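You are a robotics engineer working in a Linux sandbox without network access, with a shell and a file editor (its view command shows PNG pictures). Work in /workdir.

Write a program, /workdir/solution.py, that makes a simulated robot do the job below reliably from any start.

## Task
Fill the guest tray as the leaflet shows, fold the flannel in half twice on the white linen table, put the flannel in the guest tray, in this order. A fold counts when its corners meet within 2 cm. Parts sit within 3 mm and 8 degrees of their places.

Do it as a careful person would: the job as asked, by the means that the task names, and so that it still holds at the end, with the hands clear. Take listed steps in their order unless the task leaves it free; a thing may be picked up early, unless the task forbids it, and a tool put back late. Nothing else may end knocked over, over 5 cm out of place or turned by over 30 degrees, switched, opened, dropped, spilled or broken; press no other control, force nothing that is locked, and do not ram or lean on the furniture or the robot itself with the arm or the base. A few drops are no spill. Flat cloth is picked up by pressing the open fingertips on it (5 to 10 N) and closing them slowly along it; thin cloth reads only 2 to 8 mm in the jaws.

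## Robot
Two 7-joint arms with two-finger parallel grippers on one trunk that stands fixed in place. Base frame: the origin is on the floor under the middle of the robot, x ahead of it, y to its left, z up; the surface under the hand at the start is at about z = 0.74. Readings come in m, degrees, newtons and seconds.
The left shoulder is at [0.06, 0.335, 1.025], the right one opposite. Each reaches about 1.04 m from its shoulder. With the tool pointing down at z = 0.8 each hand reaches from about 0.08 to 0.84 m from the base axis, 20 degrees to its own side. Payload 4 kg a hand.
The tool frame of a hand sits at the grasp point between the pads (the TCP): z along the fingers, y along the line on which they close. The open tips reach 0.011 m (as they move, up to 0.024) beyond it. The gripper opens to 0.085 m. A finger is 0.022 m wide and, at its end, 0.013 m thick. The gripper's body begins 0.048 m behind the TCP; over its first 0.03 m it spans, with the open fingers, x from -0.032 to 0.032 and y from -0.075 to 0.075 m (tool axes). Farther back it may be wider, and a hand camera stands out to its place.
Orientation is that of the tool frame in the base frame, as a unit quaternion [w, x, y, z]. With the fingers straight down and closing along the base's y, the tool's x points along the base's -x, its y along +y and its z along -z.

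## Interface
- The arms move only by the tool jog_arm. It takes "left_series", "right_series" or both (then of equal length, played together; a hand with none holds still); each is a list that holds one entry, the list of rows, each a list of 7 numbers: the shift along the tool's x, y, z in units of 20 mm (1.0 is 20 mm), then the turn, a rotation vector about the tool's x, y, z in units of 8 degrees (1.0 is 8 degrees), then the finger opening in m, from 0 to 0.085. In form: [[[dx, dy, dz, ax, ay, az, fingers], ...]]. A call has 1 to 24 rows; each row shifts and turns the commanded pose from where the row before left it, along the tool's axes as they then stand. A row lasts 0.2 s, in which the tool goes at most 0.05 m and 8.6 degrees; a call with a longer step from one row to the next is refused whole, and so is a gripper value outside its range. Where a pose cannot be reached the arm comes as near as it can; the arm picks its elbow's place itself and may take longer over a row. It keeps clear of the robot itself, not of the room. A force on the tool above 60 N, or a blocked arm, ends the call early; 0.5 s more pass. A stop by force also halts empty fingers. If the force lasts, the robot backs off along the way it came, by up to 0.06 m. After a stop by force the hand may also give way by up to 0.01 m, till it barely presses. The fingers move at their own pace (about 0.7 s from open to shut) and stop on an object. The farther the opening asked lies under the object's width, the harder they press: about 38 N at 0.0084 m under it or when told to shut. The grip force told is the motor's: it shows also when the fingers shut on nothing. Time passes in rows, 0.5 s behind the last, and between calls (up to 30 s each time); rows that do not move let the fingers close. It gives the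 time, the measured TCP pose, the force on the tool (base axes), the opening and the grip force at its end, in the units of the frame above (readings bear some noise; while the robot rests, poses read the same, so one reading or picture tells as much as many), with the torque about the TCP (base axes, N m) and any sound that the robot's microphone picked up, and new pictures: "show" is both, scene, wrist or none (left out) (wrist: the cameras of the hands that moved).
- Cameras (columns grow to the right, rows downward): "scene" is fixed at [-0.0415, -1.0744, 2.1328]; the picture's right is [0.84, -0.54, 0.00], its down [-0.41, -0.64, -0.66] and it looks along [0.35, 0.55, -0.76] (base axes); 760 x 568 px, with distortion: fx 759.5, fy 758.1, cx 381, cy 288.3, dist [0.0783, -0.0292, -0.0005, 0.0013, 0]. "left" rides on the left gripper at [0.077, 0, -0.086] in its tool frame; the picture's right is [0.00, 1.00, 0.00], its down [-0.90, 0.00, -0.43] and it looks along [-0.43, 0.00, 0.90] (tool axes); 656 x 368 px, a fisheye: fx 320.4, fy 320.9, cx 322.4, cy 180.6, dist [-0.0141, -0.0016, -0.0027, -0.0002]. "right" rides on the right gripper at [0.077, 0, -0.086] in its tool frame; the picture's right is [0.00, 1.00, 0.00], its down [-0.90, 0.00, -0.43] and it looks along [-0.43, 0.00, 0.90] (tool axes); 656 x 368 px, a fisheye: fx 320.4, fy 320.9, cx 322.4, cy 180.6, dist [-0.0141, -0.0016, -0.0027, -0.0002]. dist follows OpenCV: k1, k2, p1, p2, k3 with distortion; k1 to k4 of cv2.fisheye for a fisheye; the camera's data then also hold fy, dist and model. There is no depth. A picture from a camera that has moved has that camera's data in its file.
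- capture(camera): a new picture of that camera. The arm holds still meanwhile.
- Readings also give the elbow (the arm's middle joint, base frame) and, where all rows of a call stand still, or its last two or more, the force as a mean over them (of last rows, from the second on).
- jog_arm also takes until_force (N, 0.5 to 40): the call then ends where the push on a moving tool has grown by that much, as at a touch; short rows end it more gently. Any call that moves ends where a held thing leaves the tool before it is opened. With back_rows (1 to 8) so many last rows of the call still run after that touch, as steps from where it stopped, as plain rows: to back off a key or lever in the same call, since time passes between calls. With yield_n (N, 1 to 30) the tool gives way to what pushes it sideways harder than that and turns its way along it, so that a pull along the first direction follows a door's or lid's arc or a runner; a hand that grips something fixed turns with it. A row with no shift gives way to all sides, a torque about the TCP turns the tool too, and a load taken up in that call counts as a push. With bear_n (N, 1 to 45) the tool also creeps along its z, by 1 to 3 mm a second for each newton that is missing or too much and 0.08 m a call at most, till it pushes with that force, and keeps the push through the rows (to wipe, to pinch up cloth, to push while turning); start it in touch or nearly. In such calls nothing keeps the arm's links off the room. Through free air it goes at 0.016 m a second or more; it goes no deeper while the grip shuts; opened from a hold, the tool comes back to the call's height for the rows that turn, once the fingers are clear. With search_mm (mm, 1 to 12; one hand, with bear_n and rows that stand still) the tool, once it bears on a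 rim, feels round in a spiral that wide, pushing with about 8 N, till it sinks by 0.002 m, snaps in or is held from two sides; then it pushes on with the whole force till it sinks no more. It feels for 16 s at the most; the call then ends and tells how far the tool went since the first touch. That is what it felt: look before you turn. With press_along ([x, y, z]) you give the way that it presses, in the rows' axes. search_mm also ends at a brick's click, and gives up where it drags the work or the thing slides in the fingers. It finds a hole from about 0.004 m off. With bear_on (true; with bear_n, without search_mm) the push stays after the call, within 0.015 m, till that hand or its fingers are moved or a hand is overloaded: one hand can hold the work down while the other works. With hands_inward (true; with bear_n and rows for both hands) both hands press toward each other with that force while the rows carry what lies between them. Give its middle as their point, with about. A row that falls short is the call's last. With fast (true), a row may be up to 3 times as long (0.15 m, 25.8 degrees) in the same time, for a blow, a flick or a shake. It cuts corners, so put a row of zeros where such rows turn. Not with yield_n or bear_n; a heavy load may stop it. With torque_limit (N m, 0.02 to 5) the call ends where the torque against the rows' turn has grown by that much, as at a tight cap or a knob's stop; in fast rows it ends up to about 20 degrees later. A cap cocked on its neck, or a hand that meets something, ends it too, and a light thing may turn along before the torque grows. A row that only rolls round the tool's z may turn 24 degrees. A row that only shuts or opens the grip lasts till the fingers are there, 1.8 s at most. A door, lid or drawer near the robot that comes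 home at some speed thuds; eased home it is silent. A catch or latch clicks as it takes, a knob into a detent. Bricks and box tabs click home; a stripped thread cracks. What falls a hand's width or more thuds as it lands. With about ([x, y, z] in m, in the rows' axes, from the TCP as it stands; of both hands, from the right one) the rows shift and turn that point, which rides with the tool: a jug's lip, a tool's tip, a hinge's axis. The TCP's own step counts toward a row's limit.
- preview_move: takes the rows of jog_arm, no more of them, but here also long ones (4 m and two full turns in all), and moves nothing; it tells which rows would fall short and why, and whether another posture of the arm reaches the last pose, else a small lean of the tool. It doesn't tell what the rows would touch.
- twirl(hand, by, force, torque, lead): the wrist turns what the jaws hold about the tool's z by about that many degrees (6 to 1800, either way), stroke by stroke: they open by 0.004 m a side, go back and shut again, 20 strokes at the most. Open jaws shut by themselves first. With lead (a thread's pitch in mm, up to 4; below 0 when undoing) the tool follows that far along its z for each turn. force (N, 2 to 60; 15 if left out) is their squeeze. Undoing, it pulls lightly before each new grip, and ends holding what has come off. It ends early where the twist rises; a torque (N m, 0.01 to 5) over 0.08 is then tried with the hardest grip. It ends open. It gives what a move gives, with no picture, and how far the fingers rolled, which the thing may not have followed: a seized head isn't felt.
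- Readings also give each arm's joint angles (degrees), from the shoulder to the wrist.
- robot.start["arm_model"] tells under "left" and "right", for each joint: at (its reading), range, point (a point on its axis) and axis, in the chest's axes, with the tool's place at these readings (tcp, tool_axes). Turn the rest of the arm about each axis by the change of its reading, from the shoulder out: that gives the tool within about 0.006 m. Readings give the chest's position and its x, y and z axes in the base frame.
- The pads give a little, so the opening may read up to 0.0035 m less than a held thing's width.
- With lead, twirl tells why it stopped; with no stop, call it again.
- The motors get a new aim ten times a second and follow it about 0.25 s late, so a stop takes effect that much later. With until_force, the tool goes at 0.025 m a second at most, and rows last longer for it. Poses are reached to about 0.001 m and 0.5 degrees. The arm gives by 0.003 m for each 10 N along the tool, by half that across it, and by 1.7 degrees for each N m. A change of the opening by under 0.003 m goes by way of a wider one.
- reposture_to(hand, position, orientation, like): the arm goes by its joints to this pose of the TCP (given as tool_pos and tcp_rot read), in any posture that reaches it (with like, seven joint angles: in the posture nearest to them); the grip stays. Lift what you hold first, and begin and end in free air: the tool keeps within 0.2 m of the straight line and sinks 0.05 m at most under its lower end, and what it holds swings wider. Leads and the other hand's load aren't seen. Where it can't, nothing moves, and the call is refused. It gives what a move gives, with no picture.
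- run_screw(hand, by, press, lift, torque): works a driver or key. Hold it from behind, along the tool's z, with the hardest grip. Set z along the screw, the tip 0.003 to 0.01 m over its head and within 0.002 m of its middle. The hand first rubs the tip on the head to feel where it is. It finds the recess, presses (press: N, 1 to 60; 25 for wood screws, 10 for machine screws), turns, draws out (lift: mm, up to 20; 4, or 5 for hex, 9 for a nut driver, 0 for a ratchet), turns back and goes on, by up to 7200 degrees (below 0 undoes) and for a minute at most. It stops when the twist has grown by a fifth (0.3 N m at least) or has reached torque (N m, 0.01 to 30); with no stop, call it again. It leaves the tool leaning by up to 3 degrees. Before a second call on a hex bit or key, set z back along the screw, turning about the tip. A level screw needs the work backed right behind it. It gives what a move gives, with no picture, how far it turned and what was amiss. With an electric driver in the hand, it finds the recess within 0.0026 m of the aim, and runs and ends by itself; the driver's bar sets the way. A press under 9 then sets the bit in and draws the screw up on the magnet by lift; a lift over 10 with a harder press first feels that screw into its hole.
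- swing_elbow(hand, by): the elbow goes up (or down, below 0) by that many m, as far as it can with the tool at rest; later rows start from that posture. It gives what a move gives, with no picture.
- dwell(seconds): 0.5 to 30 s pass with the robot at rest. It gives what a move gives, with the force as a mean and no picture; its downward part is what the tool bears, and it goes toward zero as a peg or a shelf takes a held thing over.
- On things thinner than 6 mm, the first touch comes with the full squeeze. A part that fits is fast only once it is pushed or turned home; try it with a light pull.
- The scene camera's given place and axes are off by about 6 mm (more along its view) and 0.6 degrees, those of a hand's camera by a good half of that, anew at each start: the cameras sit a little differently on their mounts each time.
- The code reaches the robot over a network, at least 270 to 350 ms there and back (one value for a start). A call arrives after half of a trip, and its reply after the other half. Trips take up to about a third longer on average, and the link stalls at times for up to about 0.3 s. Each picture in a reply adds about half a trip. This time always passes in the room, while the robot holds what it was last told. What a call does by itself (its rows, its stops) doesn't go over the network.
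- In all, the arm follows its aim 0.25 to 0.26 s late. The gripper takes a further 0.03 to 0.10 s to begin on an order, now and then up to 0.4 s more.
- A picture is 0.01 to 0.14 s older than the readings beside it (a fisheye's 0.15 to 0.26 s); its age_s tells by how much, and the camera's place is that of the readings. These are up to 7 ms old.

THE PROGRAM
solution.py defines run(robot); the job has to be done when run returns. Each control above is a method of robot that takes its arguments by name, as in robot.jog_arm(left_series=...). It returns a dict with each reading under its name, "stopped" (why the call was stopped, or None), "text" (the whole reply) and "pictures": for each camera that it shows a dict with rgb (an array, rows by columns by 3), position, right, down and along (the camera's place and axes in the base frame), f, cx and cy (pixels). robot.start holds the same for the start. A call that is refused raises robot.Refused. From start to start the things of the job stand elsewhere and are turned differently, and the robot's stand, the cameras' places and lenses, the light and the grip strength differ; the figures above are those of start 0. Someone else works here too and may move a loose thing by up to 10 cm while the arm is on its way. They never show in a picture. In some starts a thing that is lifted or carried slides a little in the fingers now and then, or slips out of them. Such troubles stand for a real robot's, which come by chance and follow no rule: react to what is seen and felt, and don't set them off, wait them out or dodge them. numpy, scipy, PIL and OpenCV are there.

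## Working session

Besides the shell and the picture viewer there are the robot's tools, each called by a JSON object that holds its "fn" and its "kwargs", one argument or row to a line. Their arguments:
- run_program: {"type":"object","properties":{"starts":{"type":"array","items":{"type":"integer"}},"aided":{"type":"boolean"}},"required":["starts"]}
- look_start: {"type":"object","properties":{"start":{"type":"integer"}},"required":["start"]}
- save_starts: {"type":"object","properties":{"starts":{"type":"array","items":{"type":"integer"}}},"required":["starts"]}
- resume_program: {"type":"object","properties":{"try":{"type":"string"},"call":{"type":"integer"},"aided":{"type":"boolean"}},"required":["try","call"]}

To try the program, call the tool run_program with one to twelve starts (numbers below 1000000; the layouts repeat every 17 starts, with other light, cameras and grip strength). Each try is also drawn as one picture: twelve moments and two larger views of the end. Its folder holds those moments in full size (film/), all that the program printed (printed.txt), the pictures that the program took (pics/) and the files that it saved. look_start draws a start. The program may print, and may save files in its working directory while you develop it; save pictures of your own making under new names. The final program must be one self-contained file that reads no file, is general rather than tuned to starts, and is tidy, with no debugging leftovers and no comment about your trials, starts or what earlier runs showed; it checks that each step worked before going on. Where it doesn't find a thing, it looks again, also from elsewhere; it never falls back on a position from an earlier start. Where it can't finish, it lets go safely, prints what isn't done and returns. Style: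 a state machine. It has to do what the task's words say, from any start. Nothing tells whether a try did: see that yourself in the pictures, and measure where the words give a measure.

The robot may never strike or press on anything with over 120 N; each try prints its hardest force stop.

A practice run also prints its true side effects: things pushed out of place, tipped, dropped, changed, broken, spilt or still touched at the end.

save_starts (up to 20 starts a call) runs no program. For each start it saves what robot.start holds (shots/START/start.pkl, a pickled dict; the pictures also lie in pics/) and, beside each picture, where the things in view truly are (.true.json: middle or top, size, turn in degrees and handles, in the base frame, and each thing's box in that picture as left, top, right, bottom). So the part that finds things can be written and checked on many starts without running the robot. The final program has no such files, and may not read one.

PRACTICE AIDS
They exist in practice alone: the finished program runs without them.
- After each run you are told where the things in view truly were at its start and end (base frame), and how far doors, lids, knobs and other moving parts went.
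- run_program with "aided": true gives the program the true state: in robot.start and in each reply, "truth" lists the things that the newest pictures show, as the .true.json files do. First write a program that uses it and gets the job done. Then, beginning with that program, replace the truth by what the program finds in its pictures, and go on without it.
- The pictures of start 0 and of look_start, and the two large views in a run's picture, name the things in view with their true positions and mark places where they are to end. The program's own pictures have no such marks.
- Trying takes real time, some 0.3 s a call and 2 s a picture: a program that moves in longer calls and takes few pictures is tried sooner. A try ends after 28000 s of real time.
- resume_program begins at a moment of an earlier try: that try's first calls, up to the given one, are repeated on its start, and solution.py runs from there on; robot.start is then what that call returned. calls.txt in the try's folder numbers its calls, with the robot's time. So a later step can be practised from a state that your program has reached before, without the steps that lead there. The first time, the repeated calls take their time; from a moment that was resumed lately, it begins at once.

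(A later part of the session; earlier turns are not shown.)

```bash
cd /workdir && ls dev && wc -l dev/p*.py && cat runs/024_start14/log.txt | tail -40
```

```text
build.sh
cam0.py
crop.py
data.py
fit0.py
lib0.py
mock.py
p1_geometry.py
p2_plan.py
p3_view.py
p4_fit.py
p5_scene.py
p6_motion.py
p8_job.py
show.py
sol.py
t_plan.py
x_log.py
x_survey.py
  216 dev/p1_geometry.py
  191 dev/p2_plan.py
  137 dev/p3_view.py
  201 dev/p4_fit.py
   92 dev/p5_scene.py
  125 dev/p6_motion.py
  205 dev/p8_job.py
 1167 total
 168.1   fit check_part lid [26] share 0.98 n 45 d [0.1 -0.3 0.0] [0.0 0.0 0.0]
 168.1   fit check_part tumbler [26] share 0.98 n 51 d [-0.0 -1.2 0.0] [0.0 0.0 0.0]
 168.1   fit check_part dish [26] share 0.89 n 97 d [0.5 -0.2 0.0] [0.0 0.0 0.3]
 168.1   fit check_part soap [26] share 0.00 n 0 d [-2.1 -1.3 0.0] [0.0 0.0 0.2]
 171.0 view 27 right call 56
 171.0   fit check_part green bottle [26, 27] share 0.90 n 41 d [-0.2 -0.1 0.0] [0.0 0.0 0.0]
 171.0   fit check_part blue bottle [26, 27] share 0.85 n 79 d [0.2 0.3 0.0] [0.0 0.0 0.0]
 171.0   fit check_part jar [26, 27] share 0.89 n 95 d [0.0 0.5 0.0] [0.0 0.0 0.0]
 171.0   fit check_part lid [26, 27] share 0.95 n 93 d [0.2 0.0 0.0] [0.0 0.0 0.0]
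 171.0   fit check_part tumbler [26, 27] share 0.93 n 106 d [0.2 1.3 0.0] [0.0 0.0 0.0]
 171.0   fit check_part dish [26, 27] share 0.90 n 196 d [-0.0 0.1 0.0] [0.0 0.0 -0.2]
 171.0   fit check_part soap [26, 27] share 0.90 n 40 d [-0.1 -0.4 0.0] [0.0 0.0 -0.2]
 175.6 view 28 right call 57
 179.9 view 29 right call 58
 184.6 view 30 right call 59
 189.1 view 31 right call 60
 189.1 SETBACK not found: orange bottle
 189.1 SEARCH call 60
 197.7   swing_elbow
 199.4 view 32 right call 63
 199.4   fit check_part green bottle [32] share 0.00 n 0 d [0.0 0.0 0.0] [0.0 0.0 0.0]
 199.4   fit check_part blue bottle [32] share 0.88 n 40 d [-0.3 0.1 0.0] [0.0 0.0 0.0]
 199.4   fit check_part jar [32] share 0.77 n 22 d [-0.2 -0.1 0.0] [0.0 0.0 0.0]
 199.4   fit check_part lid [32] share 0.98 n 45 d [-0.5 0.4 0.0] [0.0 0.0 0.0]
 199.4   fit check_part tumbler [32] share 0.98 n 51 d [-0.4 -1.0 0.0] [0.0 0.0 0.0]
 199.4   fit check_part dish [32] share 0.86 n 95 d [-0.5 0.3 0.0] [0.0 0.0 -0.1]
 199.4   fit check_part soap [32] share 0.00 n 0 d [-2.2 -1.0 0.0] [0.0 0.0 0.3]
 202.3 view 33 right call 64
 202.3   fit check_part green bottle [32, 33] share 0.95 n 41 d [0.1 -0.7 0.0] [0.0 0.0 0.0]
 202.3   fit check_part blue bottle [32, 33] share 0.81 n 78 d [0.1 -0.6 0.0] [0.0 0.0 0.0]
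 202.3   fit check_part jar [32, 33] share 0.89 n 93 d [-0.0 -0.5 0.0] [0.0 0.0 0.0]
 202.3   fit check_part lid [32, 33] share 0.91 n 92 d [0.2 -0.4 0.0] [0.0 0.0 0.0]
 202.3   fit check_part tumbler [32, 33] share 0.91 n 104 d [0.2 0.2 0.0] [0.0 0.0 0.0]
 202.3   fit check_part dish [32, 33] share 0.85 n 194 d [0.2 -0.5 0.0] [0.0 0.0 -0.1]
 202.3   fit check_part soap [32, 33] share 0.90 n 41 d [-0.5 -1.0 0.0] [0.0 0.0 0.4]
 207.0 view 34 right call 65
 211.5 view 35 right call 66
 216.1 view 36 right call 67
 220.2 view 37 right call 68
 220.2 SETBACK not found: orange bottle
```

```bash
cd /workdir && cat dev/p1_geometry.py dev/p2_plan.py
```

```text
"""Fills the guest tray, folds the flannel twice and lays it into the tray.

Everything is found anew with the two hand cameras, which are first calibrated on
the tray.  Lengths are in metres and angles in degrees, in the base frame.
"""
from collections import Counter, namedtuple
from dataclasses import dataclass, field
from enum import Enum
from functools import cached_property
from itertools import product

import cv2
import numpy as np
from scipy.spatial.transform import Rotation

# ---------------------------------------------------------------------------
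# Geometry
# ---------------------------------------------------------------------------

TABLE = 0.74
UP = np.array([0.0, 0.0, 1.0])
SIDE = {"left": 1, "right": -1}
OTHER = {"left": "right", "right": "left"}


def rot(axis, degrees):
    c, s = np.cos(np.radians(degrees)), np.sin(np.radians(degrees))
    i, j = {"x": (1, 2), "y": (2, 0), "z": (0, 1)}[axis]
    turn = np.eye(3)
    turn[i, i], turn[i, j], turn[j, i], turn[j, j] = c, -s, s, c
    return turn


def heading(degrees):
    return np.array([np.cos(np.radians(degrees)), np.sin(np.radians(degrees)), 0.0])


def azimuth(vector):
    return float(np.degrees(np.arctan2(vector[1], vector[0])))


def wrap(degrees, period=360.0):
    return (degrees + period / 2) % period - period / 2


def unit(vector):
    return vector / (np.linalg.norm(vector, axis=-1, keepdims=True) + 1e-12)


def on_table(xy, height=0.0):
    return np.array([xy[0], xy[1], TABLE + height])


class Pose:
    """A rigid placement: position p and rotation matrix R."""

    def __init__(self, p=(0, 0, 0), R=np.eye(3)):
        self.p, self.R = np.array(p, float), R

    def __call__(self, points):
        return np.asarray(points) @ self.R.T + self.p

    def __mul__(self, other):
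        return Pose(self(other.p), self.R @ other.R)

    def inverse(self):
        return Pose(-self.p @ self.R, self.R.T)

    def shifted(self, shift):
        return Pose(self.p + shift, self.R)

    def raised(self, height):
        return self.shifted(UP * height)

    @property
    def yaw(self):
        return azimuth(self.R[:, 0])

    @property
    def lean(self):
        return float(np.degrees(np.arccos(np.clip(self.R[2, 2], -1, 1))))

    def angle_to(self, other):
        cosine = (np.trace(self.R.T @ other.R) - 1) / 2
        return float(np.degrees(np.arccos(np.clip(cosine, -1, 1))))


def upright(xy, yaw=0.0, height=0.0):
    return Pose(on_table(xy, height), rot("z", yaw))


def pointing(facing, tilt=0.0, roll=0.0):
    """Tool rotation: fingers down, camera side towards the azimuth `facing`.

    `tilt` swings the fingers towards the camera side, `roll` to the left of it.
    """
    return rot("z", facing) @ rot("x", roll) @ rot("y", -tilt) @ np.diag([1.0, -1.0, -1.0])


# ---------------------------------------------------------------------------
# The things of the job
# ---------------------------------------------------------------------------

# An upright prism over a rounded rectangle; `wall` makes it hollow.
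Prism = namedtuple("Prism", "half_x half_y corner top wall", defaults=[0.0])
# Where the pads take a part, in its frame: the height of their lowest corner, the
# place, the azimuths the hand may face (None: any), the width held and a price.
Grip = namedtuple("Grip", "low xy facings width price")
# What shows in pictures: the outline of a solid cloud or else a closed line, and how the
# tones inside it differ from those outside (None: in any way).
Edge = namedtuple("Edge", "points solid contrast")
BRIGHTER = np.array([1.0, 0.0, 0.0])


def cylinder(radius, top, wall=0.0):
    return Prism(radius, radius, radius, top, wall)


def loop(half_x, half_y, corner, z, spacing=0.003):
    """Evenly spaced points round a rounded rectangle at the height z."""
    turn = np.radians(np.arange(0.5, 360, 1.0))
    rays = np.c_[np.cos(turn), np.sin(turn)]
    line = np.sign(rays) * [half_x - corner, half_y - corner] + corner * rays
    line = np.vstack([line, line[:1]])
    along = np.r_[0, np.cumsum(np.linalg.norm(np.diff(line, axis=0), axis=1))]
    at = np.linspace(0, along[-1], max(16, int(along[-1] / spacing)), endpoint=False)
    return np.c_[np.interp(at, along, line[:, 0]), np.interp(at, along, line[:, 1]), np.full(len(at), z)]


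def circle(radius, z):
    return loop(radius, radius, radius, z, 0.002)


def lathe(*profile):
    return np.vstack([circle(radius, z) for radius, z in profile])


def round_rim(outer, inner, z, contrast):
    return [Edge(circle(outer, z), False, contrast), Edge(circle(inner, z), False, -contrast)]


@dataclass
class Part:
    name: str
    seat: tuple               # (u, v, z) of its foot in the tray's frame
    depth: float              # how far its foot sinks under the mouth of its seat
    bodies: list              # convex point clouds that make it up, from the bottom up
    prisms: list              # what the hand has to keep clear of
    grips: list
    colour: str = ""          # empty for white parts, which show by their rims
    edges: list = None
    oblong: bool = False
    drop: float = 0.0         # it is let go this far over its seat
    pose: Pose = field(default=None, repr=False)

    def __post_init__(self):
        self.edges = self.edges or [Edge(cloud, True, None) for cloud in self.bodies]

    @property
    def height(self):
        return max(prism.top for prism in self.prisms)


def bottle(colour):
    return Part(f"{colour} bottle", (*RINGS[colour], TRAY_FLOOR), 0.012,
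                [lathe((0.013, 0.0), (0.014, 0.002), (0.014, 0.059), (0.0125, 0.064), (0.009, 0.067)),
                 lathe((0.0095, 0.067), (0.0095, 0.079))],
                [cylinder(0.014, 0.065), cylinder(0.0095, 0.08)],
                [Grip(0.030, (0, 0), None, 0.028, 0.0), Grip(0.039, (0, 0), None, 0.028, 0.3)], colour)


def leaflet_steps():
    """The parts in the order of the leaflet's steps; within a step the order is free."""
    jar = Part("jar", (0.1324, -0.0607, TRAY_FLOOR), 0.012,
               [lathe((0.023, 0.0), (0.024, 0.002), (0.024, 0.0455))], [cylinder(0.024, 0.046)],
               [Grip(0.017, (0, 0), None, 0.048, 0.0), Grip(0.026, (0, 0), None, 0.048, 0.3)],
               edges=round_rim(0.024, 0.0208, 0.0455, BRIGHTER))
    lid = Part("lid", (0.1324, -0.0607, 0.044), 0.008,
               [lathe((0.02, 0.0), (0.025, 0.007), (0.025, 0.014)), lathe((0.0085, 0.015), (0.0085, 0.029))],
               [cylinder(0.025, 0.015), cylinder(0.0085, 0.03)], [Grip(0.017, (0, 0), None, 0.017, 0.0)], "brown")
    tumbler = Part("tumbler", (0.0479, -0.0524, TRAY_FLOOR), 0.012,
                   [lathe((0.0255, 0.0), (0.0265, 0.002), (0.0283, 0.084))], [cylinder(0.0285, 0.085)],
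                   [Grip(0.045, (0, 0), None, 0.056, 0.0), Grip(0.06, (0, 0), None, 0.056, 0.3)], "teal")
    dish = Part("dish", (0.048, 0.0404, TRAY_FLOOR), 0.012,
                [np.vstack([loop(0.043, 0.028, 0.009, z) for z in (0.002, 0.025)])],
                [Prism(0.043, 0.028, 0.009, 0.026, 0.004), Prism(0.043, 0.028, 0.009, 0.014)],
                [Grip(0.0145, (x, 0), (0, 180), 0.056, abs(x) * 30) for x in (0, -0.014, 0.014, -0.024, 0.024)]
                + [Grip(0.0165, (x, y), (0, 180), 0.004, 0.8 + abs(x) * 30)
                   for x in (0, -0.015, 0.015) for y in (-0.026, 0.026)]
                + [Grip(0.0165, (x, 0), (90, -90), 0.004, 1.2) for x in (-0.041, 0.041)],
                edges=[Edge(loop(0.043, 0.028, 0.009, 0.025), False, BRIGHTER),
                       Edge(loop(0.039, 0.024, 0.005, 0.025), False, -BRIGHTER)], oblong=True)
    soap = Part("soap", (0.048, 0.0404, 0.02), 0.012,
                [np.vstack([loop(0.028 - inset, 0.018 - inset, 0.007 - inset, z) for inset, z in
                            ((0.0045, 0.0), (0.0015, 0.002), (0, 0.006), (0, 0.016), (0.0015, 0.02), (0.0045, 0.022))])],
                [Prism(0.028, 0.018, 0.007, 0.022)],
                [Grip(0.009, (x, 0), (0, 180), 0.036, abs(x) * 40) for x in (0, -0.012, 0.012)]
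                + [Grip(0.009, (0, 0), (90, -90), 0.056, 0.2)], "pink", oblong=True, drop=0.0045)
    return [[bottle(colour) for colour in RINGS], [jar], [lid], [tumbler], [dish], [soap]]


# The tray's frame: u runs from the flannel's compartment to the pockets, v to the left.
TRAY_HALF = np.array([0.18, 0.1])
TRAY_FLOOR = 0.006
COMPARTMENT = np.array([-0.081, 0.0, TRAY_FLOOR])
RINGS = {"orange": (0.1502, 0.0706), "green": (0.1501, 0.002), "blue": (0.1079, 0.0362)}
TRAY_BODY = np.vstack([loop(*TRAY_HALF, 0.006, z) for z in (0.002, 0.0267)])
TRAY_EDGES = ([Edge(TRAY_BODY, True, np.array([-0.3, 1.0, 2.0]))]
              + [edge._replace(points=edge.points + [*RINGS[colour], 0])
                 for colour, contrast in (("green", (0, -3.0, 0)), ("blue", (0, -1.0, -1.5)))
                 for edge in round_rim(0.0195, 0.0161, 0.0186, np.array(contrast))])
TRAY_PRISMS = [((0, 0, 0), Prism(0.18, 0.1, 0.006, 0.028, 0.006)),
               ((0, 0, 0), Prism(0.18, 0.1, 0.006, TRAY_FLOOR)),
               ((0.093, 0, 0), Prism(0.081, 0.094, 0.0, 0.018))]
LEAFLET_FOOT = 0.46           # the leaflet stands at least this far behind the table's edge
LEAFLET_SLOPE = 0.55          # and leans back by this much for each metre of height


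# ---------------------------------------------------------------------------
# The arms and the hands
# ---------------------------------------------------------------------------

UPPER_ARM, FOREARM, WRIST_TO_TCP = 0.421, 0.314, 0.3095
CAMERA = np.array([0.077, 0.0, -0.086])
CAMERA_AXIS = unit(np.array([-0.43, 0.0, 0.903]))
WIDE = 0.085
PAD_HALF = 0.011


def shoulder(hand):
    return np.array([0.06, 0.335 * SIDE[hand], 1.025])


def posture(hand, tool):
    """The joint angles with the elbow up, and the wrist's distance from the shoulder."""
    mirror = np.diag([1.0, -SIDE[hand], 1.0])
    wrist = mirror @ (tool.p - WRIST_TO_TCP * tool.R[:, 2] - shoulder(hand))
    span = np.linalg.norm(wrist)
    bend = np.arccos(np.clip((span ** 2 - UPPER_ARM ** 2 - FOREARM ** 2) / (2 * UPPER_ARM * FOREARM), -1, 1))
    lift = np.arccos(wrist[2] / span) - np.arctan2(FOREARM * np.sin(bend), UPPER_ARM + FOREARM * np.cos(bend))
    q1, q2, q4 = azimuth(wrist), np.degrees(lift), np.degrees(bend)
    rest = (rot("z", q1) @ rot("y", q2 + q4)).T @ mirror @ tool.R @ mirror @ rot("z", 180)
    q5 = wrap(-azimuth(rest[:, 2]), 180)
    rest = rot("z", q5) @ rest
    q6 = np.degrees(np.arctan2(rest[0, 2], rest[2, 2]))
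    q7 = -azimuth((rot("y", -q6) @ rest)[:, 0])
    return np.array([q1, q2, 0.0, q4, q5, q6, q7]), span


def strain(hand, tool):
    """How awkward a tool pose is for the arm: near 0 when easy, infinite when out of reach."""
    q, span = posture(hand, tool)
    roll = abs(q[6]) if abs(q[5]) > 30 else abs(wrap(q[4] + q[6]))
    if not 0.28 < span < 0.725 or abs(q[5]) > 110 or roll > 150 or abs(q[0]) > 85:
        return np.inf
    excess = np.array([(span - 0.70) / 0.02, (0.34 - span) / 0.06, (abs(q[5]) - 95) / 15,
                       (15 - abs(q[5])) / 25, (roll - 100) / 40, (abs(q[4]) - 50) / 50])
    return float(np.sum(np.maximum(excess, 0) ** 2) + 0.1 * (roll / 100) ** 2)


def tip_reach(opening):
    """How far the fingertips reach beyond the TCP."""
    return np.sqrt(0.0575 ** 2 - (opening / 2 - 0.0055) ** 2) - 0.033


def hand_boxes(opening):
    """The hand as boxes (x, y and z ranges) in the tool's frame."""
    y, tip = opening / 2, tip_reach(opening)
    finger = [((-PAD_HALF, PAD_HALF), (y, y + 0.013), (tip - 0.04, tip)),
              ((-0.016, 0.016), (y, y + 0.029), (tip - 0.057, tip - 0.04)),
              ((-0.014, 0.014), (0.055, 0.073), (-0.09, -0.032))]
    mirrored = [(xs, (-ys[1], -ys[0]), zs) for xs, ys, zs in finger]
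    return finger + mirrored + [((-0.02, 0.02), (-0.05, 0.05), (-0.068, -0.046)),
                                ((-0.032, 0.032), (-0.04, 0.04), (-0.095, -0.068)),
                                ((-0.053, -0.028), (-0.018, 0.018), (-0.112, -0.075)),
                                ((0.058, 0.094), (-0.016, 0.016), (-0.11, -0.076)),
                                ((0.03, 0.079), (-0.048, 0.048), (-0.153, -0.133)),
                                ((-0.038, 0.038), (-0.038, 0.038), (-0.2, -0.095))]


def hand_points(opening):
    """Points all over the hand's surface."""
    points = []
    for box in hand_boxes(opening):
        spacing = 0.012 if box[2][1] > -0.06 else 0.024
        ticks = [np.linspace(low, high, int(np.ceil((high - low) / spacing - 0.1)) + 1) for low, high in box]
        points += [point for point in product(*ticks) if any(c in ends for c, ends in zip(point, box))]
    return np.array(points)


def facing_of(tool):
    """The azimuth of the hand's camera side, whatever the tilt."""
    return azimuth(tool.R[:, 1]) + 90


def sweep(hand, start, goal, wrist_roll=None):
    """Poses from start to goal that turn the way round which the last joint allows."""
    def bearing(tool):
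        return azimuth(tool.p - WRIST_TO_TCP * tool.R[:, 2] - shoulder(hand))

    first, last = (wrap(facing_of(tool) - bearing(tool)) for tool in (start, goal))
    if wrist_roll is not None and abs(first) > 110 and first * wrist_roll * SIDE[hand] > 0:
        first -= 360 * np.sign(first)
    turn = last - first + wrap(bearing(goal) - bearing(start))
    rest = Rotation.from_matrix((rot("z", turn) @ start.R).T @ goal.R).as_rotvec()
    count = int(max(abs(turn) / 30, np.linalg.norm(goal.p - start.p) / 0.12, np.linalg.norm(rest) / 0.5)) + 1
    return [Pose(start.p + s * (goal.p - start.p),
                 rot("z", s * turn) @ start.R @ Rotation.from_rotvec(s * rest).as_matrix())
            for s in np.arange(1, count + 1) / count]


# ---------------------------------------------------------------------------
# Planning a carry
# ---------------------------------------------------------------------------

TILTS = (0, 15, 25, 35, 45, 55)
CRUISE = TABLE + 0.115        # the hand and its load pass over everything at this height
PICK_PLAY, PLACE_PLAY = 0.018, 0.007   # how much wider than the part the fingers open

Carry = namedtuple("Carry", "price hand grip pick place seat")


def distance_to(prism, points):
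    """The distance of points, given in the prism's frame, from it (below 0 inside)."""
    over = np.abs(points[..., :2]) - [prism.half_x - prism.corner, prism.half_y - prism.corner]
    side = np.linalg.norm(np.maximum(over, 0), axis=-1) + np.minimum(over.max(-1), 0) - prism.corner
    if prism.wall:
        side = np.abs(side + prism.wall / 2) - prism.wall / 2
    above = points[..., 2] - prism.top
    return np.hypot(np.maximum(side, 0), np.maximum(above, 0)) + np.minimum(np.maximum(side, above), 0)


class Clutter:
    """What stands on the table, as the hand has to see it."""

    def __init__(self, table_edge):
        self.table_edge = table_edge
        self.items = []

    def add(self, pose, prisms, slack=0.0):
        """`slack` tells how much nearer than usual the hand may come."""
        self.items += [(pose, prism, slack) for prism in prisms]

    def clearance(self, points, target):
        """The least distance from each set of points (..., n, 3) to anything."""
        height = points[..., 2] - TABLE
        foot = max(self.table_edge + LEAFLET_FOOT, target[0] + 0.045)
        least = np.minimum(height + 0.008, 0.87 * (foot + LEAFLET_SLOPE * height - points[..., 0]))
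        for pose, prism, slack in self.items:
            if np.linalg.norm((pose.p - target)[:2]) < 0.25 + max(prism[:2]):
                least = np.minimum(least, distance_to(prism, pose.inverse()(points)) + slack)
        return least.min(-1)


def grasp(grip, facing, tilt):
    """The tool's pose in the part's frame."""
    R = pointing(facing, tilt)
    bite = 0.011 if grip.low > 0.02 else 0.006
    height = grip.low + bite * np.cos(np.radians(tilt)) + PAD_HALF * np.sin(np.radians(tilt))
    return Pose(np.array([*grip.xy, height]) - (tip_reach(grip.width) - bite) * R[:, 2], R)


def aloft(tool, part_pose):
    """The tool lifted till the part in it is at cruising height."""
    return tool.raised(CRUISE - part_pose.p[2])


def grasp_prices(hand, part, pose, tools, opening, clutter):
    """The price of each tool pose for taking the part at `pose`, or leaving it there."""
    prices = np.array([max(strain(hand, tool), strain(hand, aloft(tool, pose))) for tool in tools])
    usable = np.flatnonzero(np.isfinite(prices))
    if len(usable):
        shape = hand_points(opening)
        points = np.array([tools[i](shape) for i in usable])
        room = clutter.clearance(points, pose.p)
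        inside = np.min([distance_to(prism, pose.inverse()(points)).min(-1) for prism in part.prisms], axis=0)
        prices[usable] += np.where((room < 0.003) | (inside < 0.001), np.inf,
                                   (np.maximum(0.013 - room, 0) / 0.006) ** 2)
    return prices


def plan_carry(hand, part, source, seats, clutter):
    """The cheapest way for a hand to bring the part from `source` to one of the poses `seats`."""
    options = []
    for grip, tilt in product(part.grips, TILTS):
        facings = grip.facings or np.arange(0, 360, 10)
        holds = [grasp(grip, facing, tilt) for facing in facings]
        picks = [source * hold for hold in holds]
        pick_prices = grasp_prices(hand, part, source, picks, min(WIDE, grip.width + PICK_PLAY), clutter)
        if not np.isfinite(pick_prices).any():
            continue
        for seat in seats:
            places = [seat.raised(part.drop) * hold for hold in holds]
            place_prices = grasp_prices(hand, part, seat, places, grip.width + PLACE_PLAY, clutter)
            pairs = ([(i, i) for i in range(len(holds))] if grip.facings else
                     product(np.argsort(pick_prices)[:4], np.argsort(place_prices)[:4]))
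            for i, j in pairs:
                turn = abs(wrap(facing_of(picks[i]) - facing_of(places[j])))
                price = grip.price + tilt / 50 + turn / 400 + pick_prices[i] + place_prices[j]
                if np.isfinite(price):
                    goal = Pose(seat.p, places[j].R @ holds[i].R.T)
                    options.append(Carry(price, hand, grip, picks[i], places[j], goal))
    for option in sorted(options, key=lambda option: option.price):
        way = sweep(hand, aloft(option.pick, source), aloft(option.place, option.seat))
        if all(np.isfinite(strain(hand, tool)) for tool in way):
            return option
    return None
```

```bash
cd /workdir && cat dev/p6_motion.py dev/p8_job.py dev/x_log.py
```

```text
# ---------------------------------------------------------------------------
# Moving
# ---------------------------------------------------------------------------

PARK = {hand: Pose((0.42, 0.5 * side, 1.02), pointing(0)) for hand, side in SIDE.items()}


class Arms:
    """The robot's controls, in terms of poses."""

    def __init__(self, robot):
        self.robot, self.reply = robot, robot.start
        self.cameras = {hand: Camera() for hand in SIDE}
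        self.opening = {hand: min(WIDE, self.gap(hand)) for hand in SIDE}

    def tool(self, hand):
        w, x, y, z = self.reply[f"{hand}_tcp_rot"]
        return Pose(self.reply[f"{hand}_tool_pos"], Rotation.from_quat([x, y, z, w]).as_matrix())

    def gap(self, hand):
        return self.reply[f"{hand}_finger_gap"]

    def joints(self, hand):
        return self.reply[f"{hand}_joint angles"]

    def view(self, hand):
        return View(self.reply["pictures"][hand], self.cameras[hand], self.tool(hand), self.gap(hand))

    def wrench(self, hand):
        return np.array([self.reply[f"{hand}_contact_force"], self.reply[f"{hand}_wrist_torque"]])

    def call(self, control, **arguments):
        self.reply = getattr(self.robot, control)(**arguments)

    def follow(self, ways, step=0.04, still=0, look=False, **options):
        """Moves the hands together through their waypoints and tells whether they got to the end.

        A waypoint is a pose, or a pose and the opening to have on the way to it.
        """
        poses = {hand: self.tool(hand) for hand in ways}
        rows = {hand: [] for hand in ways}
        for points in zip(*ways.values()):
            legs = {}
            for hand, point in zip(ways, points):
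                goal, opening = point if isinstance(point, tuple) else (point, self.opening[hand])
                legs[hand] = (goal.p - poses[hand].p, Rotation.from_matrix(poses[hand].R.T @ goal.R).as_rotvec())
                self.opening[hand] = opening
            count = max(1, *(int(np.ceil(max(np.linalg.norm(shift) / step, np.linalg.norm(turn) / np.radians(8))))
                             for shift, turn in legs.values()))
            for (hand, (shift, turn)), _ in product(legs.items(), range(count)):
                local = np.r_[poses[hand].R.T @ shift, turn] / count
                poses[hand] = poses[hand] * nudge(local)
                rows[hand].append(([*(local[:3] / 0.02), *(np.degrees(local[3:]) / 8), self.opening[hand]], poses[hand]))
        for hand in ways:
            rows[hand] += [([0] * 6 + [self.opening[hand]], poses[hand])] * max(still, 3 * look)
        total = len(rows[hand])
        calls = np.array_split(np.arange(total), -(-total // 24))
        for call in calls:
            series = {f"{hand}_series": [[[float(v) for v in rows[hand][i][0]] for i in call]] for hand in ways}
            if look and call is calls[-1]:
                series["show"] = "wrist"
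            aims = {hand: rows[hand][call[-1]][1] for hand in ways}
            self.call("jog_arm", **series, **options)
            astray = any(np.linalg.norm(self.tool(hand).p - aim.p) > 0.012 or self.tool(hand).angle_to(aim) > 4
                         for hand, aim in aims.items())
            if self.reply["stopped"] or (astray and "bear_n" not in options):
                return False
        return True

    def move(self, ways, **options):
        if not self.follow(ways, **options):
            raise Setback(self.reply["stopped"] or "an arm fell short")

    def touch(self, hand, goal, force=3.0):
        """Moves slowly towards `goal` and tells whether something was met on the way."""
        return not self.follow({hand: [goal]}, step=0.01, until_force=force)

    def grip(self, hand, opening, still=2, look=False):
        self.follow({hand: [(self.tool(hand), opening)]}, still=still, look=look)

    def bear(self, hand, force):
        """Lowers the hand till it bears down with `force`."""
        tool = self.tool(hand)
        self.move({hand: [tool]}, still=2, bear_n=force, press_along=(-tool.R[2]).tolist())

    def way_to(self, hand, goal, floor=0.0):
        """Waypoints to `goal` that keep the TCP at the height `floor` or above on the way."""
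        start = self.tool(hand)
        high = [pose.raised(max(0.0, floor - pose.p[2])) for pose in (start, goal)]
        q = self.joints(hand)
        way = sweep(hand, *high, wrist_roll=q[6] + q[4] * np.cos(np.radians(q[5])))
        return high[:1] * bool(floor > start.p[2]) + way + [goal] * bool(floor > goal.p[2])

    def travel(self, goals, floor=CRUISE + 0.035, opening=None, look=False):
        """Takes the hands to their goals through free air, mending an arm's posture if need be."""
        ways = {hand: self.way_to(hand, goal, floor) for hand, goal in goals.items()}
        length = max(map(len, ways.values()))
        ways = {hand: [(pose, self.opening[hand] if opening is None else opening)
                       for pose in way + way[-1:] * (length - len(way))] for hand, way in ways.items()}
        arrived = self.follow(ways, look=look)
        if self.reply["stopped"]:
            raise Setback(self.reply["stopped"])
        if any([self.mend_posture(hand, goal, floor, arrived) for hand, goal in goals.items()]) or not arrived:
            self.move({hand: [goal] for hand, goal in goals.items()}, look=look)

    def mend_posture(self, hand, goal, floor, arrived):
        """Raises a drooping elbow and unwinds a twisted wrist; tells whether the arm was moved."""
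        q = self.joints(hand)
        if arrived and abs(q[2]) < 65 and abs(q[4]) < 125 and abs(q[6]) < 165:
            return False
        self.call("swing_elbow", hand=hand, by=0.4)
        q = self.joints(hand)
        high = goal.raised(max(0.0, floor + 0.05 - goal.p[2]))
        if abs(q[4]) < 125 and abs(q[6]) < 165 and (arrived or self.follow({hand: self.way_to(hand, goal, floor)})):
            return True
        self.follow({hand: [self.tool(hand).raised(max(0.0, floor + 0.05 - self.tool(hand).p[2]))]})
        x, y, z, w = Rotation.from_matrix(high.R).as_quat()
        try:
            self.call("reposture_to", hand=hand, position=high.p.tolist(), orientation=[w, x, y, z],
                      like=posture(hand, high)[0].tolist())
        except self.robot.Refused as refusal:
            raise Setback(f"the {hand} arm cannot get there ({refusal})")
        return True


# ---------------------------------------------------------------------------
# The job
# ---------------------------------------------------------------------------

State = Enum("State", "SURVEY CHOOSE PICK PLACE SEARCH SPREAD FOLD_ONCE FOLD_AGAIN STOW INSPECT DONE")

# Where each hand looks first (place, facing, slant), and where else the right one can look for parts.
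OVERVIEW = [{"right": ((0.62, -0.16), 90, 0), "left": ((0.62, 0.26), -90, 0)},
            {"right": ((0.62, -0.42), 90, -5), "left": ((0.56, 0.15), 0, 0)}]
LOOKOUTS = [((0.52, -0.42), 0, 0), ((0.5, -0.52), -80, 0), ((0.78, -0.35), 0, 15), ((0.58, -0.12), 10, 0)]
HOLD_PLAY = np.array([0.005, 0.0005, 0.005, 0.01, 0.15, 0.01])
SQUEEZE = 0.009               # the fingers are told to close this much more than a part is wide


class Job:
    def __init__(self, robot):
        self.arms, self.scene = Arms(robot), Scene()
        self.part = self.carry = self.hold = None
        self.setbacks = Counter()

    def run(self):
        state = State.SURVEY
        while state is not State.DONE:
            try:
                state = getattr(self, state.name.lower())()
            except Setback as setback:
                state = self.recover(state, setback)

    def recover(self, state, setback):
        print(f"{state.name} {self.part.name if self.part else ''}: {setback}")
        self.setbacks[state] += 1
        if self.setbacks[state] > 3:
            return State.DONE
        for hand in SIDE:
            if self.arms.tool(hand).p[2] < CRUISE - 0.02:
                self.arms.grip(hand, min(WIDE, self.arms.gap(hand) + 0.01))
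                self.arms.follow({hand: [self.arms.tool(hand).raised(0.12)]})
        return State.SEARCH if state is not State.SURVEY else state

    # Looking -----------------------------------------------------------------

    def look_from(self, goals):
        self.arms.travel(goals, opening=WIDE, look=True)
        return [self.arms.view(hand) for hand in goals]

    def overlook(self, outlooks):
        return self.look_from({hand: gaze(on_table(xy), facing, 0.44, slant)
                               for hand, (xy, facing, slant) in outlooks.items()})

    def park(self, hand):
        if np.linalg.norm(self.arms.tool(hand).p - PARK[hand].p) > 0.02:
            self.arms.travel({hand: PARK[hand]})

    def tray_views(self, hand):
        """Close views of the tray from different sides and at different slants."""
        target = self.scene.tray((0.02, 0.0, 0.02))
        radial = azimuth(target - shoulder(hand))
        views = []
        for turn, slant in ((-70, -20), (0, 20), (70, -20)):
            options = {(t, s): gaze(target, radial + (turn + t) * SIDE[hand], 0.28, slant + s)
                       for t in (-20, 0, 20) for s in (0, 10, 20, 30)}
            best = min(options, key=lambda key: strain(hand, options[key]) + abs(key[0]) / 100 + key[1] / 30)
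            views += self.look_from({hand: options[best]})
        return views

    def survey(self):
        arms, scene = self.arms, self.scene
        views = [view for outlooks in OVERVIEW for view in self.overlook(outlooks)]
        scene.find_tray(views)
        views += self.overlook({"right": LOOKOUTS[0]})
        views += self.tray_views("left")
        self.park("left")
        views += self.tray_views("right")
        scene.edge = find_table_edge(views)
        for hand in SIDE:
            own = [view for view in views if view.camera is arms.cameras[hand]]
            match = fit(own, TRAY_EDGES, scene.tray, TURNING + [0, 0, 0.0005, 0, 0, 0], (20, 14, 8, 5, 3, 2, 2),
                        calibrate=True)
            if match.share < 0.7 or scene.edge is None:
                raise Setback("the pictures of the tray do not agree")
        scene.move_tray(match.pose)
        views = own
        for part in scene.parts.values():
            scene.find_part(views[:4], part)
        return State.CHOOSE if all(part.pose for part in scene.parts.values()) else State.SEARCH

    def search(self):
        """Looks over the table till every part is found again."""
        scene = self.scene
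        self.park("left")
        views, loose = [], [part for part in scene.parts.values() if part.name not in scene.seated]
        for outlook in [outlooks["right"] for outlooks in OVERVIEW] + LOOKOUTS:
            views += self.overlook({"right": outlook})
            for part in loose[:]:
                if not (part.pose and scene.check_part(views, part)) and len(views) > 1:
                    scene.find_part(views, part)
                    if part.pose:
                        loose.remove(part)
                elif part.pose and len(views) > 1:
                    loose.remove(part)
            if not loose:
                return State.CHOOSE
        raise Setback("not found: " + ", ".join(part.name for part in loose))

    # Filling the tray --------------------------------------------------------

    def best_carry(self, part, source, goals, clutter, hands):
        carries = [plan_carry(hand, part, source, goals, clutter) for hand in hands]
        return min(filter(None, carries), key=lambda carry: carry.price, default=None)

    def choose(self):
        """Plans the next part's way to its seat, by a stop in the empty compartment if need be."""
        scene = self.scene
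        waiting = next(filter(None, ([p for p in step if p.name not in scene.seated] for step in scene.steps)), None)
        if not waiting:
            return State.DONE
        self.part = part = max(waiting, key=lambda p: (scene.over_tray(p.pose.p),
                                                       np.linalg.norm(scene.tray(p.seat) - shoulder("right"))))
        clutter, seats = scene.clutter(part), scene.seats(part)
        in_tray = scene.over_tray(part.pose.p)
        self.carry = self.best_carry(part, part.pose, seats, clutter, SIDE if in_tray else ["right"])
        if not in_tray and (self.carry is None or self.carry.price > 3):
            stops = [scene.tray * Pose(COMPARTMENT, rot("z", yaw)) for yaw in ((90, -90) if part.oblong else (0,))]
            first = plan_carry("right", part, part.pose, stops, clutter)
            second = first and self.best_carry(part, first.seat, seats, clutter, SIDE)
            if second and (self.carry is None or max(first.price, second.price) + 1 < self.carry.price):
                self.carry = first
        if self.carry is None:
            raise Setback("no way to take it")
        return State.PICK

    def pick(self):
        arms, scene, part, carry = self.arms, self.scene, self.part, self.carry
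        hand, width, planned = carry.hand, carry.grip.width, part.pose
        self.park(OTHER[hand])
        views = self.look_from({hand: aloft(carry.pick, planned)})
        if not scene.check_part(views, part):
            return State.SEARCH
        if np.linalg.norm(part.pose.p - planned.p) > 0.006 or part.pose.angle_to(planned) > 5:
            return State.CHOOSE
        self.hold = carry.pick.inverse() * planned
        tool = part.pose * self.hold.inverse()
        arms.move({hand: [(aloft(tool, part.pose), min(WIDE, width + PICK_PLAY))]})
        if arms.touch(hand, tool):
            raise Setback("the fingers met something on the way down")
        arms.move({hand: [tool]})
        arms.grip(hand, max(0.0, width - SQUEEZE), look=True)
        if abs(arms.gap(hand) - width + 0.001) > 0.004:
            raise Setback("the fingers did not close on it")
        self.first_sight = self.seen_in_hand(arms.view(hand))
        arms.move({hand: [aloft(tool, part.pose)]})
        part.pose = None
        return State.PLACE

    def seen_in_hand(self, view):
        """Where the picture shows the held part to be, in the tool's frame."""
        match = fit([view], self.part.edges, view.tool * self.hold, HOLD_PLAY, (12, 8, 4, 3), frame=view.tool)
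        return view.tool.inverse() * match.pose

    def place(self):
        arms, scene, part, carry = self.arms, self.scene, self.part, self.carry
        hand, planned = carry.hand, scene.tray
        final = np.linalg.norm(carry.seat.p - scene.tray(part.seat)) < 0.01
        arms.travel({hand: aloft(carry.place, carry.seat)}, look=True)
        view = arms.view(hand)
        scene.check_tray([view], [(view.tool * self.hold)(cloud) for cloud in part.bodies])
        self.seen_in_hand(view)
        seat = scene.tray * planned.inverse() * carry.seat
        tool = seat.raised(part.drop) * self.hold.inverse()
        if part.drop or not final:
            arms.touch(hand, tool.raised(0.006))
            arms.touch(hand, tool.raised(-0.002 * (not part.drop)))
        else:
            self.insert(hand, tool)
        arms.move({hand: [(arms.tool(hand).raised(0.001), carry.grip.width + PLACE_PLAY)]}, still=2)
        part.pose = seat
        arms.move({hand: [arms.tool(hand).raised(0.04), aloft(tool, seat)]}, step=0.02)
        arms.grip(hand, WIDE, look=True)
        scene.check_part([arms.view(hand)], part)
        if final:
            scene.seated.add(part.name)
        return State.CHOOSE

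    def insert(self, hand, tool):
        """Sets the held part into its seat; where it lands on the rim, the torque tells which way to shift."""
        arms, depth = self.arms, self.part.depth
        arms.touch(hand, tool.raised(depth + 0.007))
        for _ in range(6):
            arms.move({hand: [tool.raised(depth + 0.005)]}, still=1)
            idle = arms.wrench(hand)
            arms.bear(hand, 6)
            now = arms.tool(hand)
            if now.p[2] - tool.p[2] < 0.55 * depth:
                return
            force, torque = arms.wrench(hand) - idle
            torque -= np.cross((now * self.hold).p - now.p, force)
            arms.move({hand: [now.raised(0.006)]})
            tool = tool.shifted(0.0015 * unit(np.cross(torque, UP)))
        raise Setback("it does not go in")


def run(robot):
    Job(robot).run()


# ---- development logging (not part of the final program) ----
import pickle, sys, time, traceback
LOG = open('log.txt', 'w'); REC = []; CUR = {}
def L(*a):
    print('%6.1f' % CUR['job'].arms.reply['t'], *a, file=LOG, flush=True)
def ps(P): return None if P is None else (P.p, P.R)
def mm(v): return '[' + ' '.join('%.1f' % (x * 1e3) for x in v) + ']'
def dg(R): return '[' + ' '.join('%.1f' % x for x in np.degrees(Rotation.from_matrix(R).as_rotvec())) + ']'
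_view = Arms.view
def view(self, hand):
    v = _view(self, hand); j = CUR['job']; v.n = len(REC)
    REC.append(dict(hand=hand, pic={k: x for k, x in self.reply['pictures'][hand].items()}, p=v.tool.p, R=v.tool.R, gap=v.opening, t=self.reply['t'],
                    tag=sys._getframe(1).f_code.co_name + '<' + sys._getframe(2).f_code.co_name, state=CUR.get('state'), part=j.part and j.part.name, hold=ps(j.hold), tray=ps(j.scene.tray),
                    poses={n: ps(p.pose) for n, p in j.scene.parts.items()}, truth=self.reply.get('truth'), call=CUR['calls']))
    L('view', v.n, hand, 'call', CUR['calls']); return v
Arms.view = view
_call = Arms.call
def call(self, control, **k):
    _call(self, control, **k); CUR['calls'] += 1; reply = self.reply; hands = [h for h in SIDE if h + '_series' in k or k.get('hand') == h]
    if control != 'jog_arm': L('  ' + control)
    if reply['stopped'] or any(np.linalg.norm(reply[h + '_contact_force']) > 2.5 for h in hands) or 'short' in reply['text']:
        L('  call', CUR['calls'], (reply['stopped'] or '').split('hand): ')[-1][:28], *['%s %s F%s T%s gap %.1f' % (h[0], mm(self.tool(h).p), list(map(float, reply[h + '_contact_force'])), list(map(float, reply[h + '_wrist_torque'])), self.gap(h) * 1e3) for h in hands])
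    TEXT.write('--- %d\n%s\n' % (CUR['calls'], reply['text']))
TEXT = open('texts.txt', 'w'); Arms.call = call
_fit = fit
def fit(views, edges, pose, play, *a, **k):
    m = _fit(views, edges, pose, play, *a, **k); who = sys._getframe(1).f_code.co_name
    if who == 'confirm': who = sys._getframe(2).f_code.co_name
    if who not in ('find_part', '<listcomp>'):
        fr = k.get('frame') or Pose(pose.p)
        d = fr.inverse() * m.pose * pose.inverse() * fr
        name = 'tray' if edges is TRAY_EDGES else next((n for n, p in CUR['job'].scene.parts.items() if p.edges is edges), '?')
        L('  fit', who, name, [getattr(v, 'n', None) for v in views], 'share %.2f n %d' % (m.share, m.count), 'd', mm(d.p), dg(d.R))
    return m
def traced(name):
    f = getattr(Job, name)
    def g(self, *a):
        CUR['state'] = name; L(name.upper(), 'call', CUR['calls'])
        try: r = f(self, *a)
        except Setback as e:
            L('SETBACK', e); raise
        if name == 'choose' and r is State.PICK:
            c = self.carry; L('  plan', self.part.name, c.hand, 'price %.1f tilt %.0f' % (c.price, 180 - c.pick.lean), 'w', c.grip.width, c.grip.xy, 'facing %.0f>%.0f' % (facing_of(c.pick), facing_of(c.place)), 'from', mm(self.part.pose.p), 'to', mm(c.seat.p))
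        return r
    setattr(Job, name, g)
for s in State:
    if hasattr(Job, s.name.lower()): traced(s.name.lower())
def run(robot):
    j = CUR['job'] = Job(robot); CUR['calls'] = 0
    try: globals().get('dev_run', Job.run)(j)
    finally:
        for r in REC: r['pic']['rgb'] = cv2.imencode('.png', np.asarray(r['pic']['rgb']))[1]
        pickle.dump(dict(views=REC, cams={h: (c.mount, c.white) for h, c in j.arms.cameras.items()}, tray=ps(j.scene.tray), edge=j.scene.edge), open('rec.pkl', 'wb'))
```

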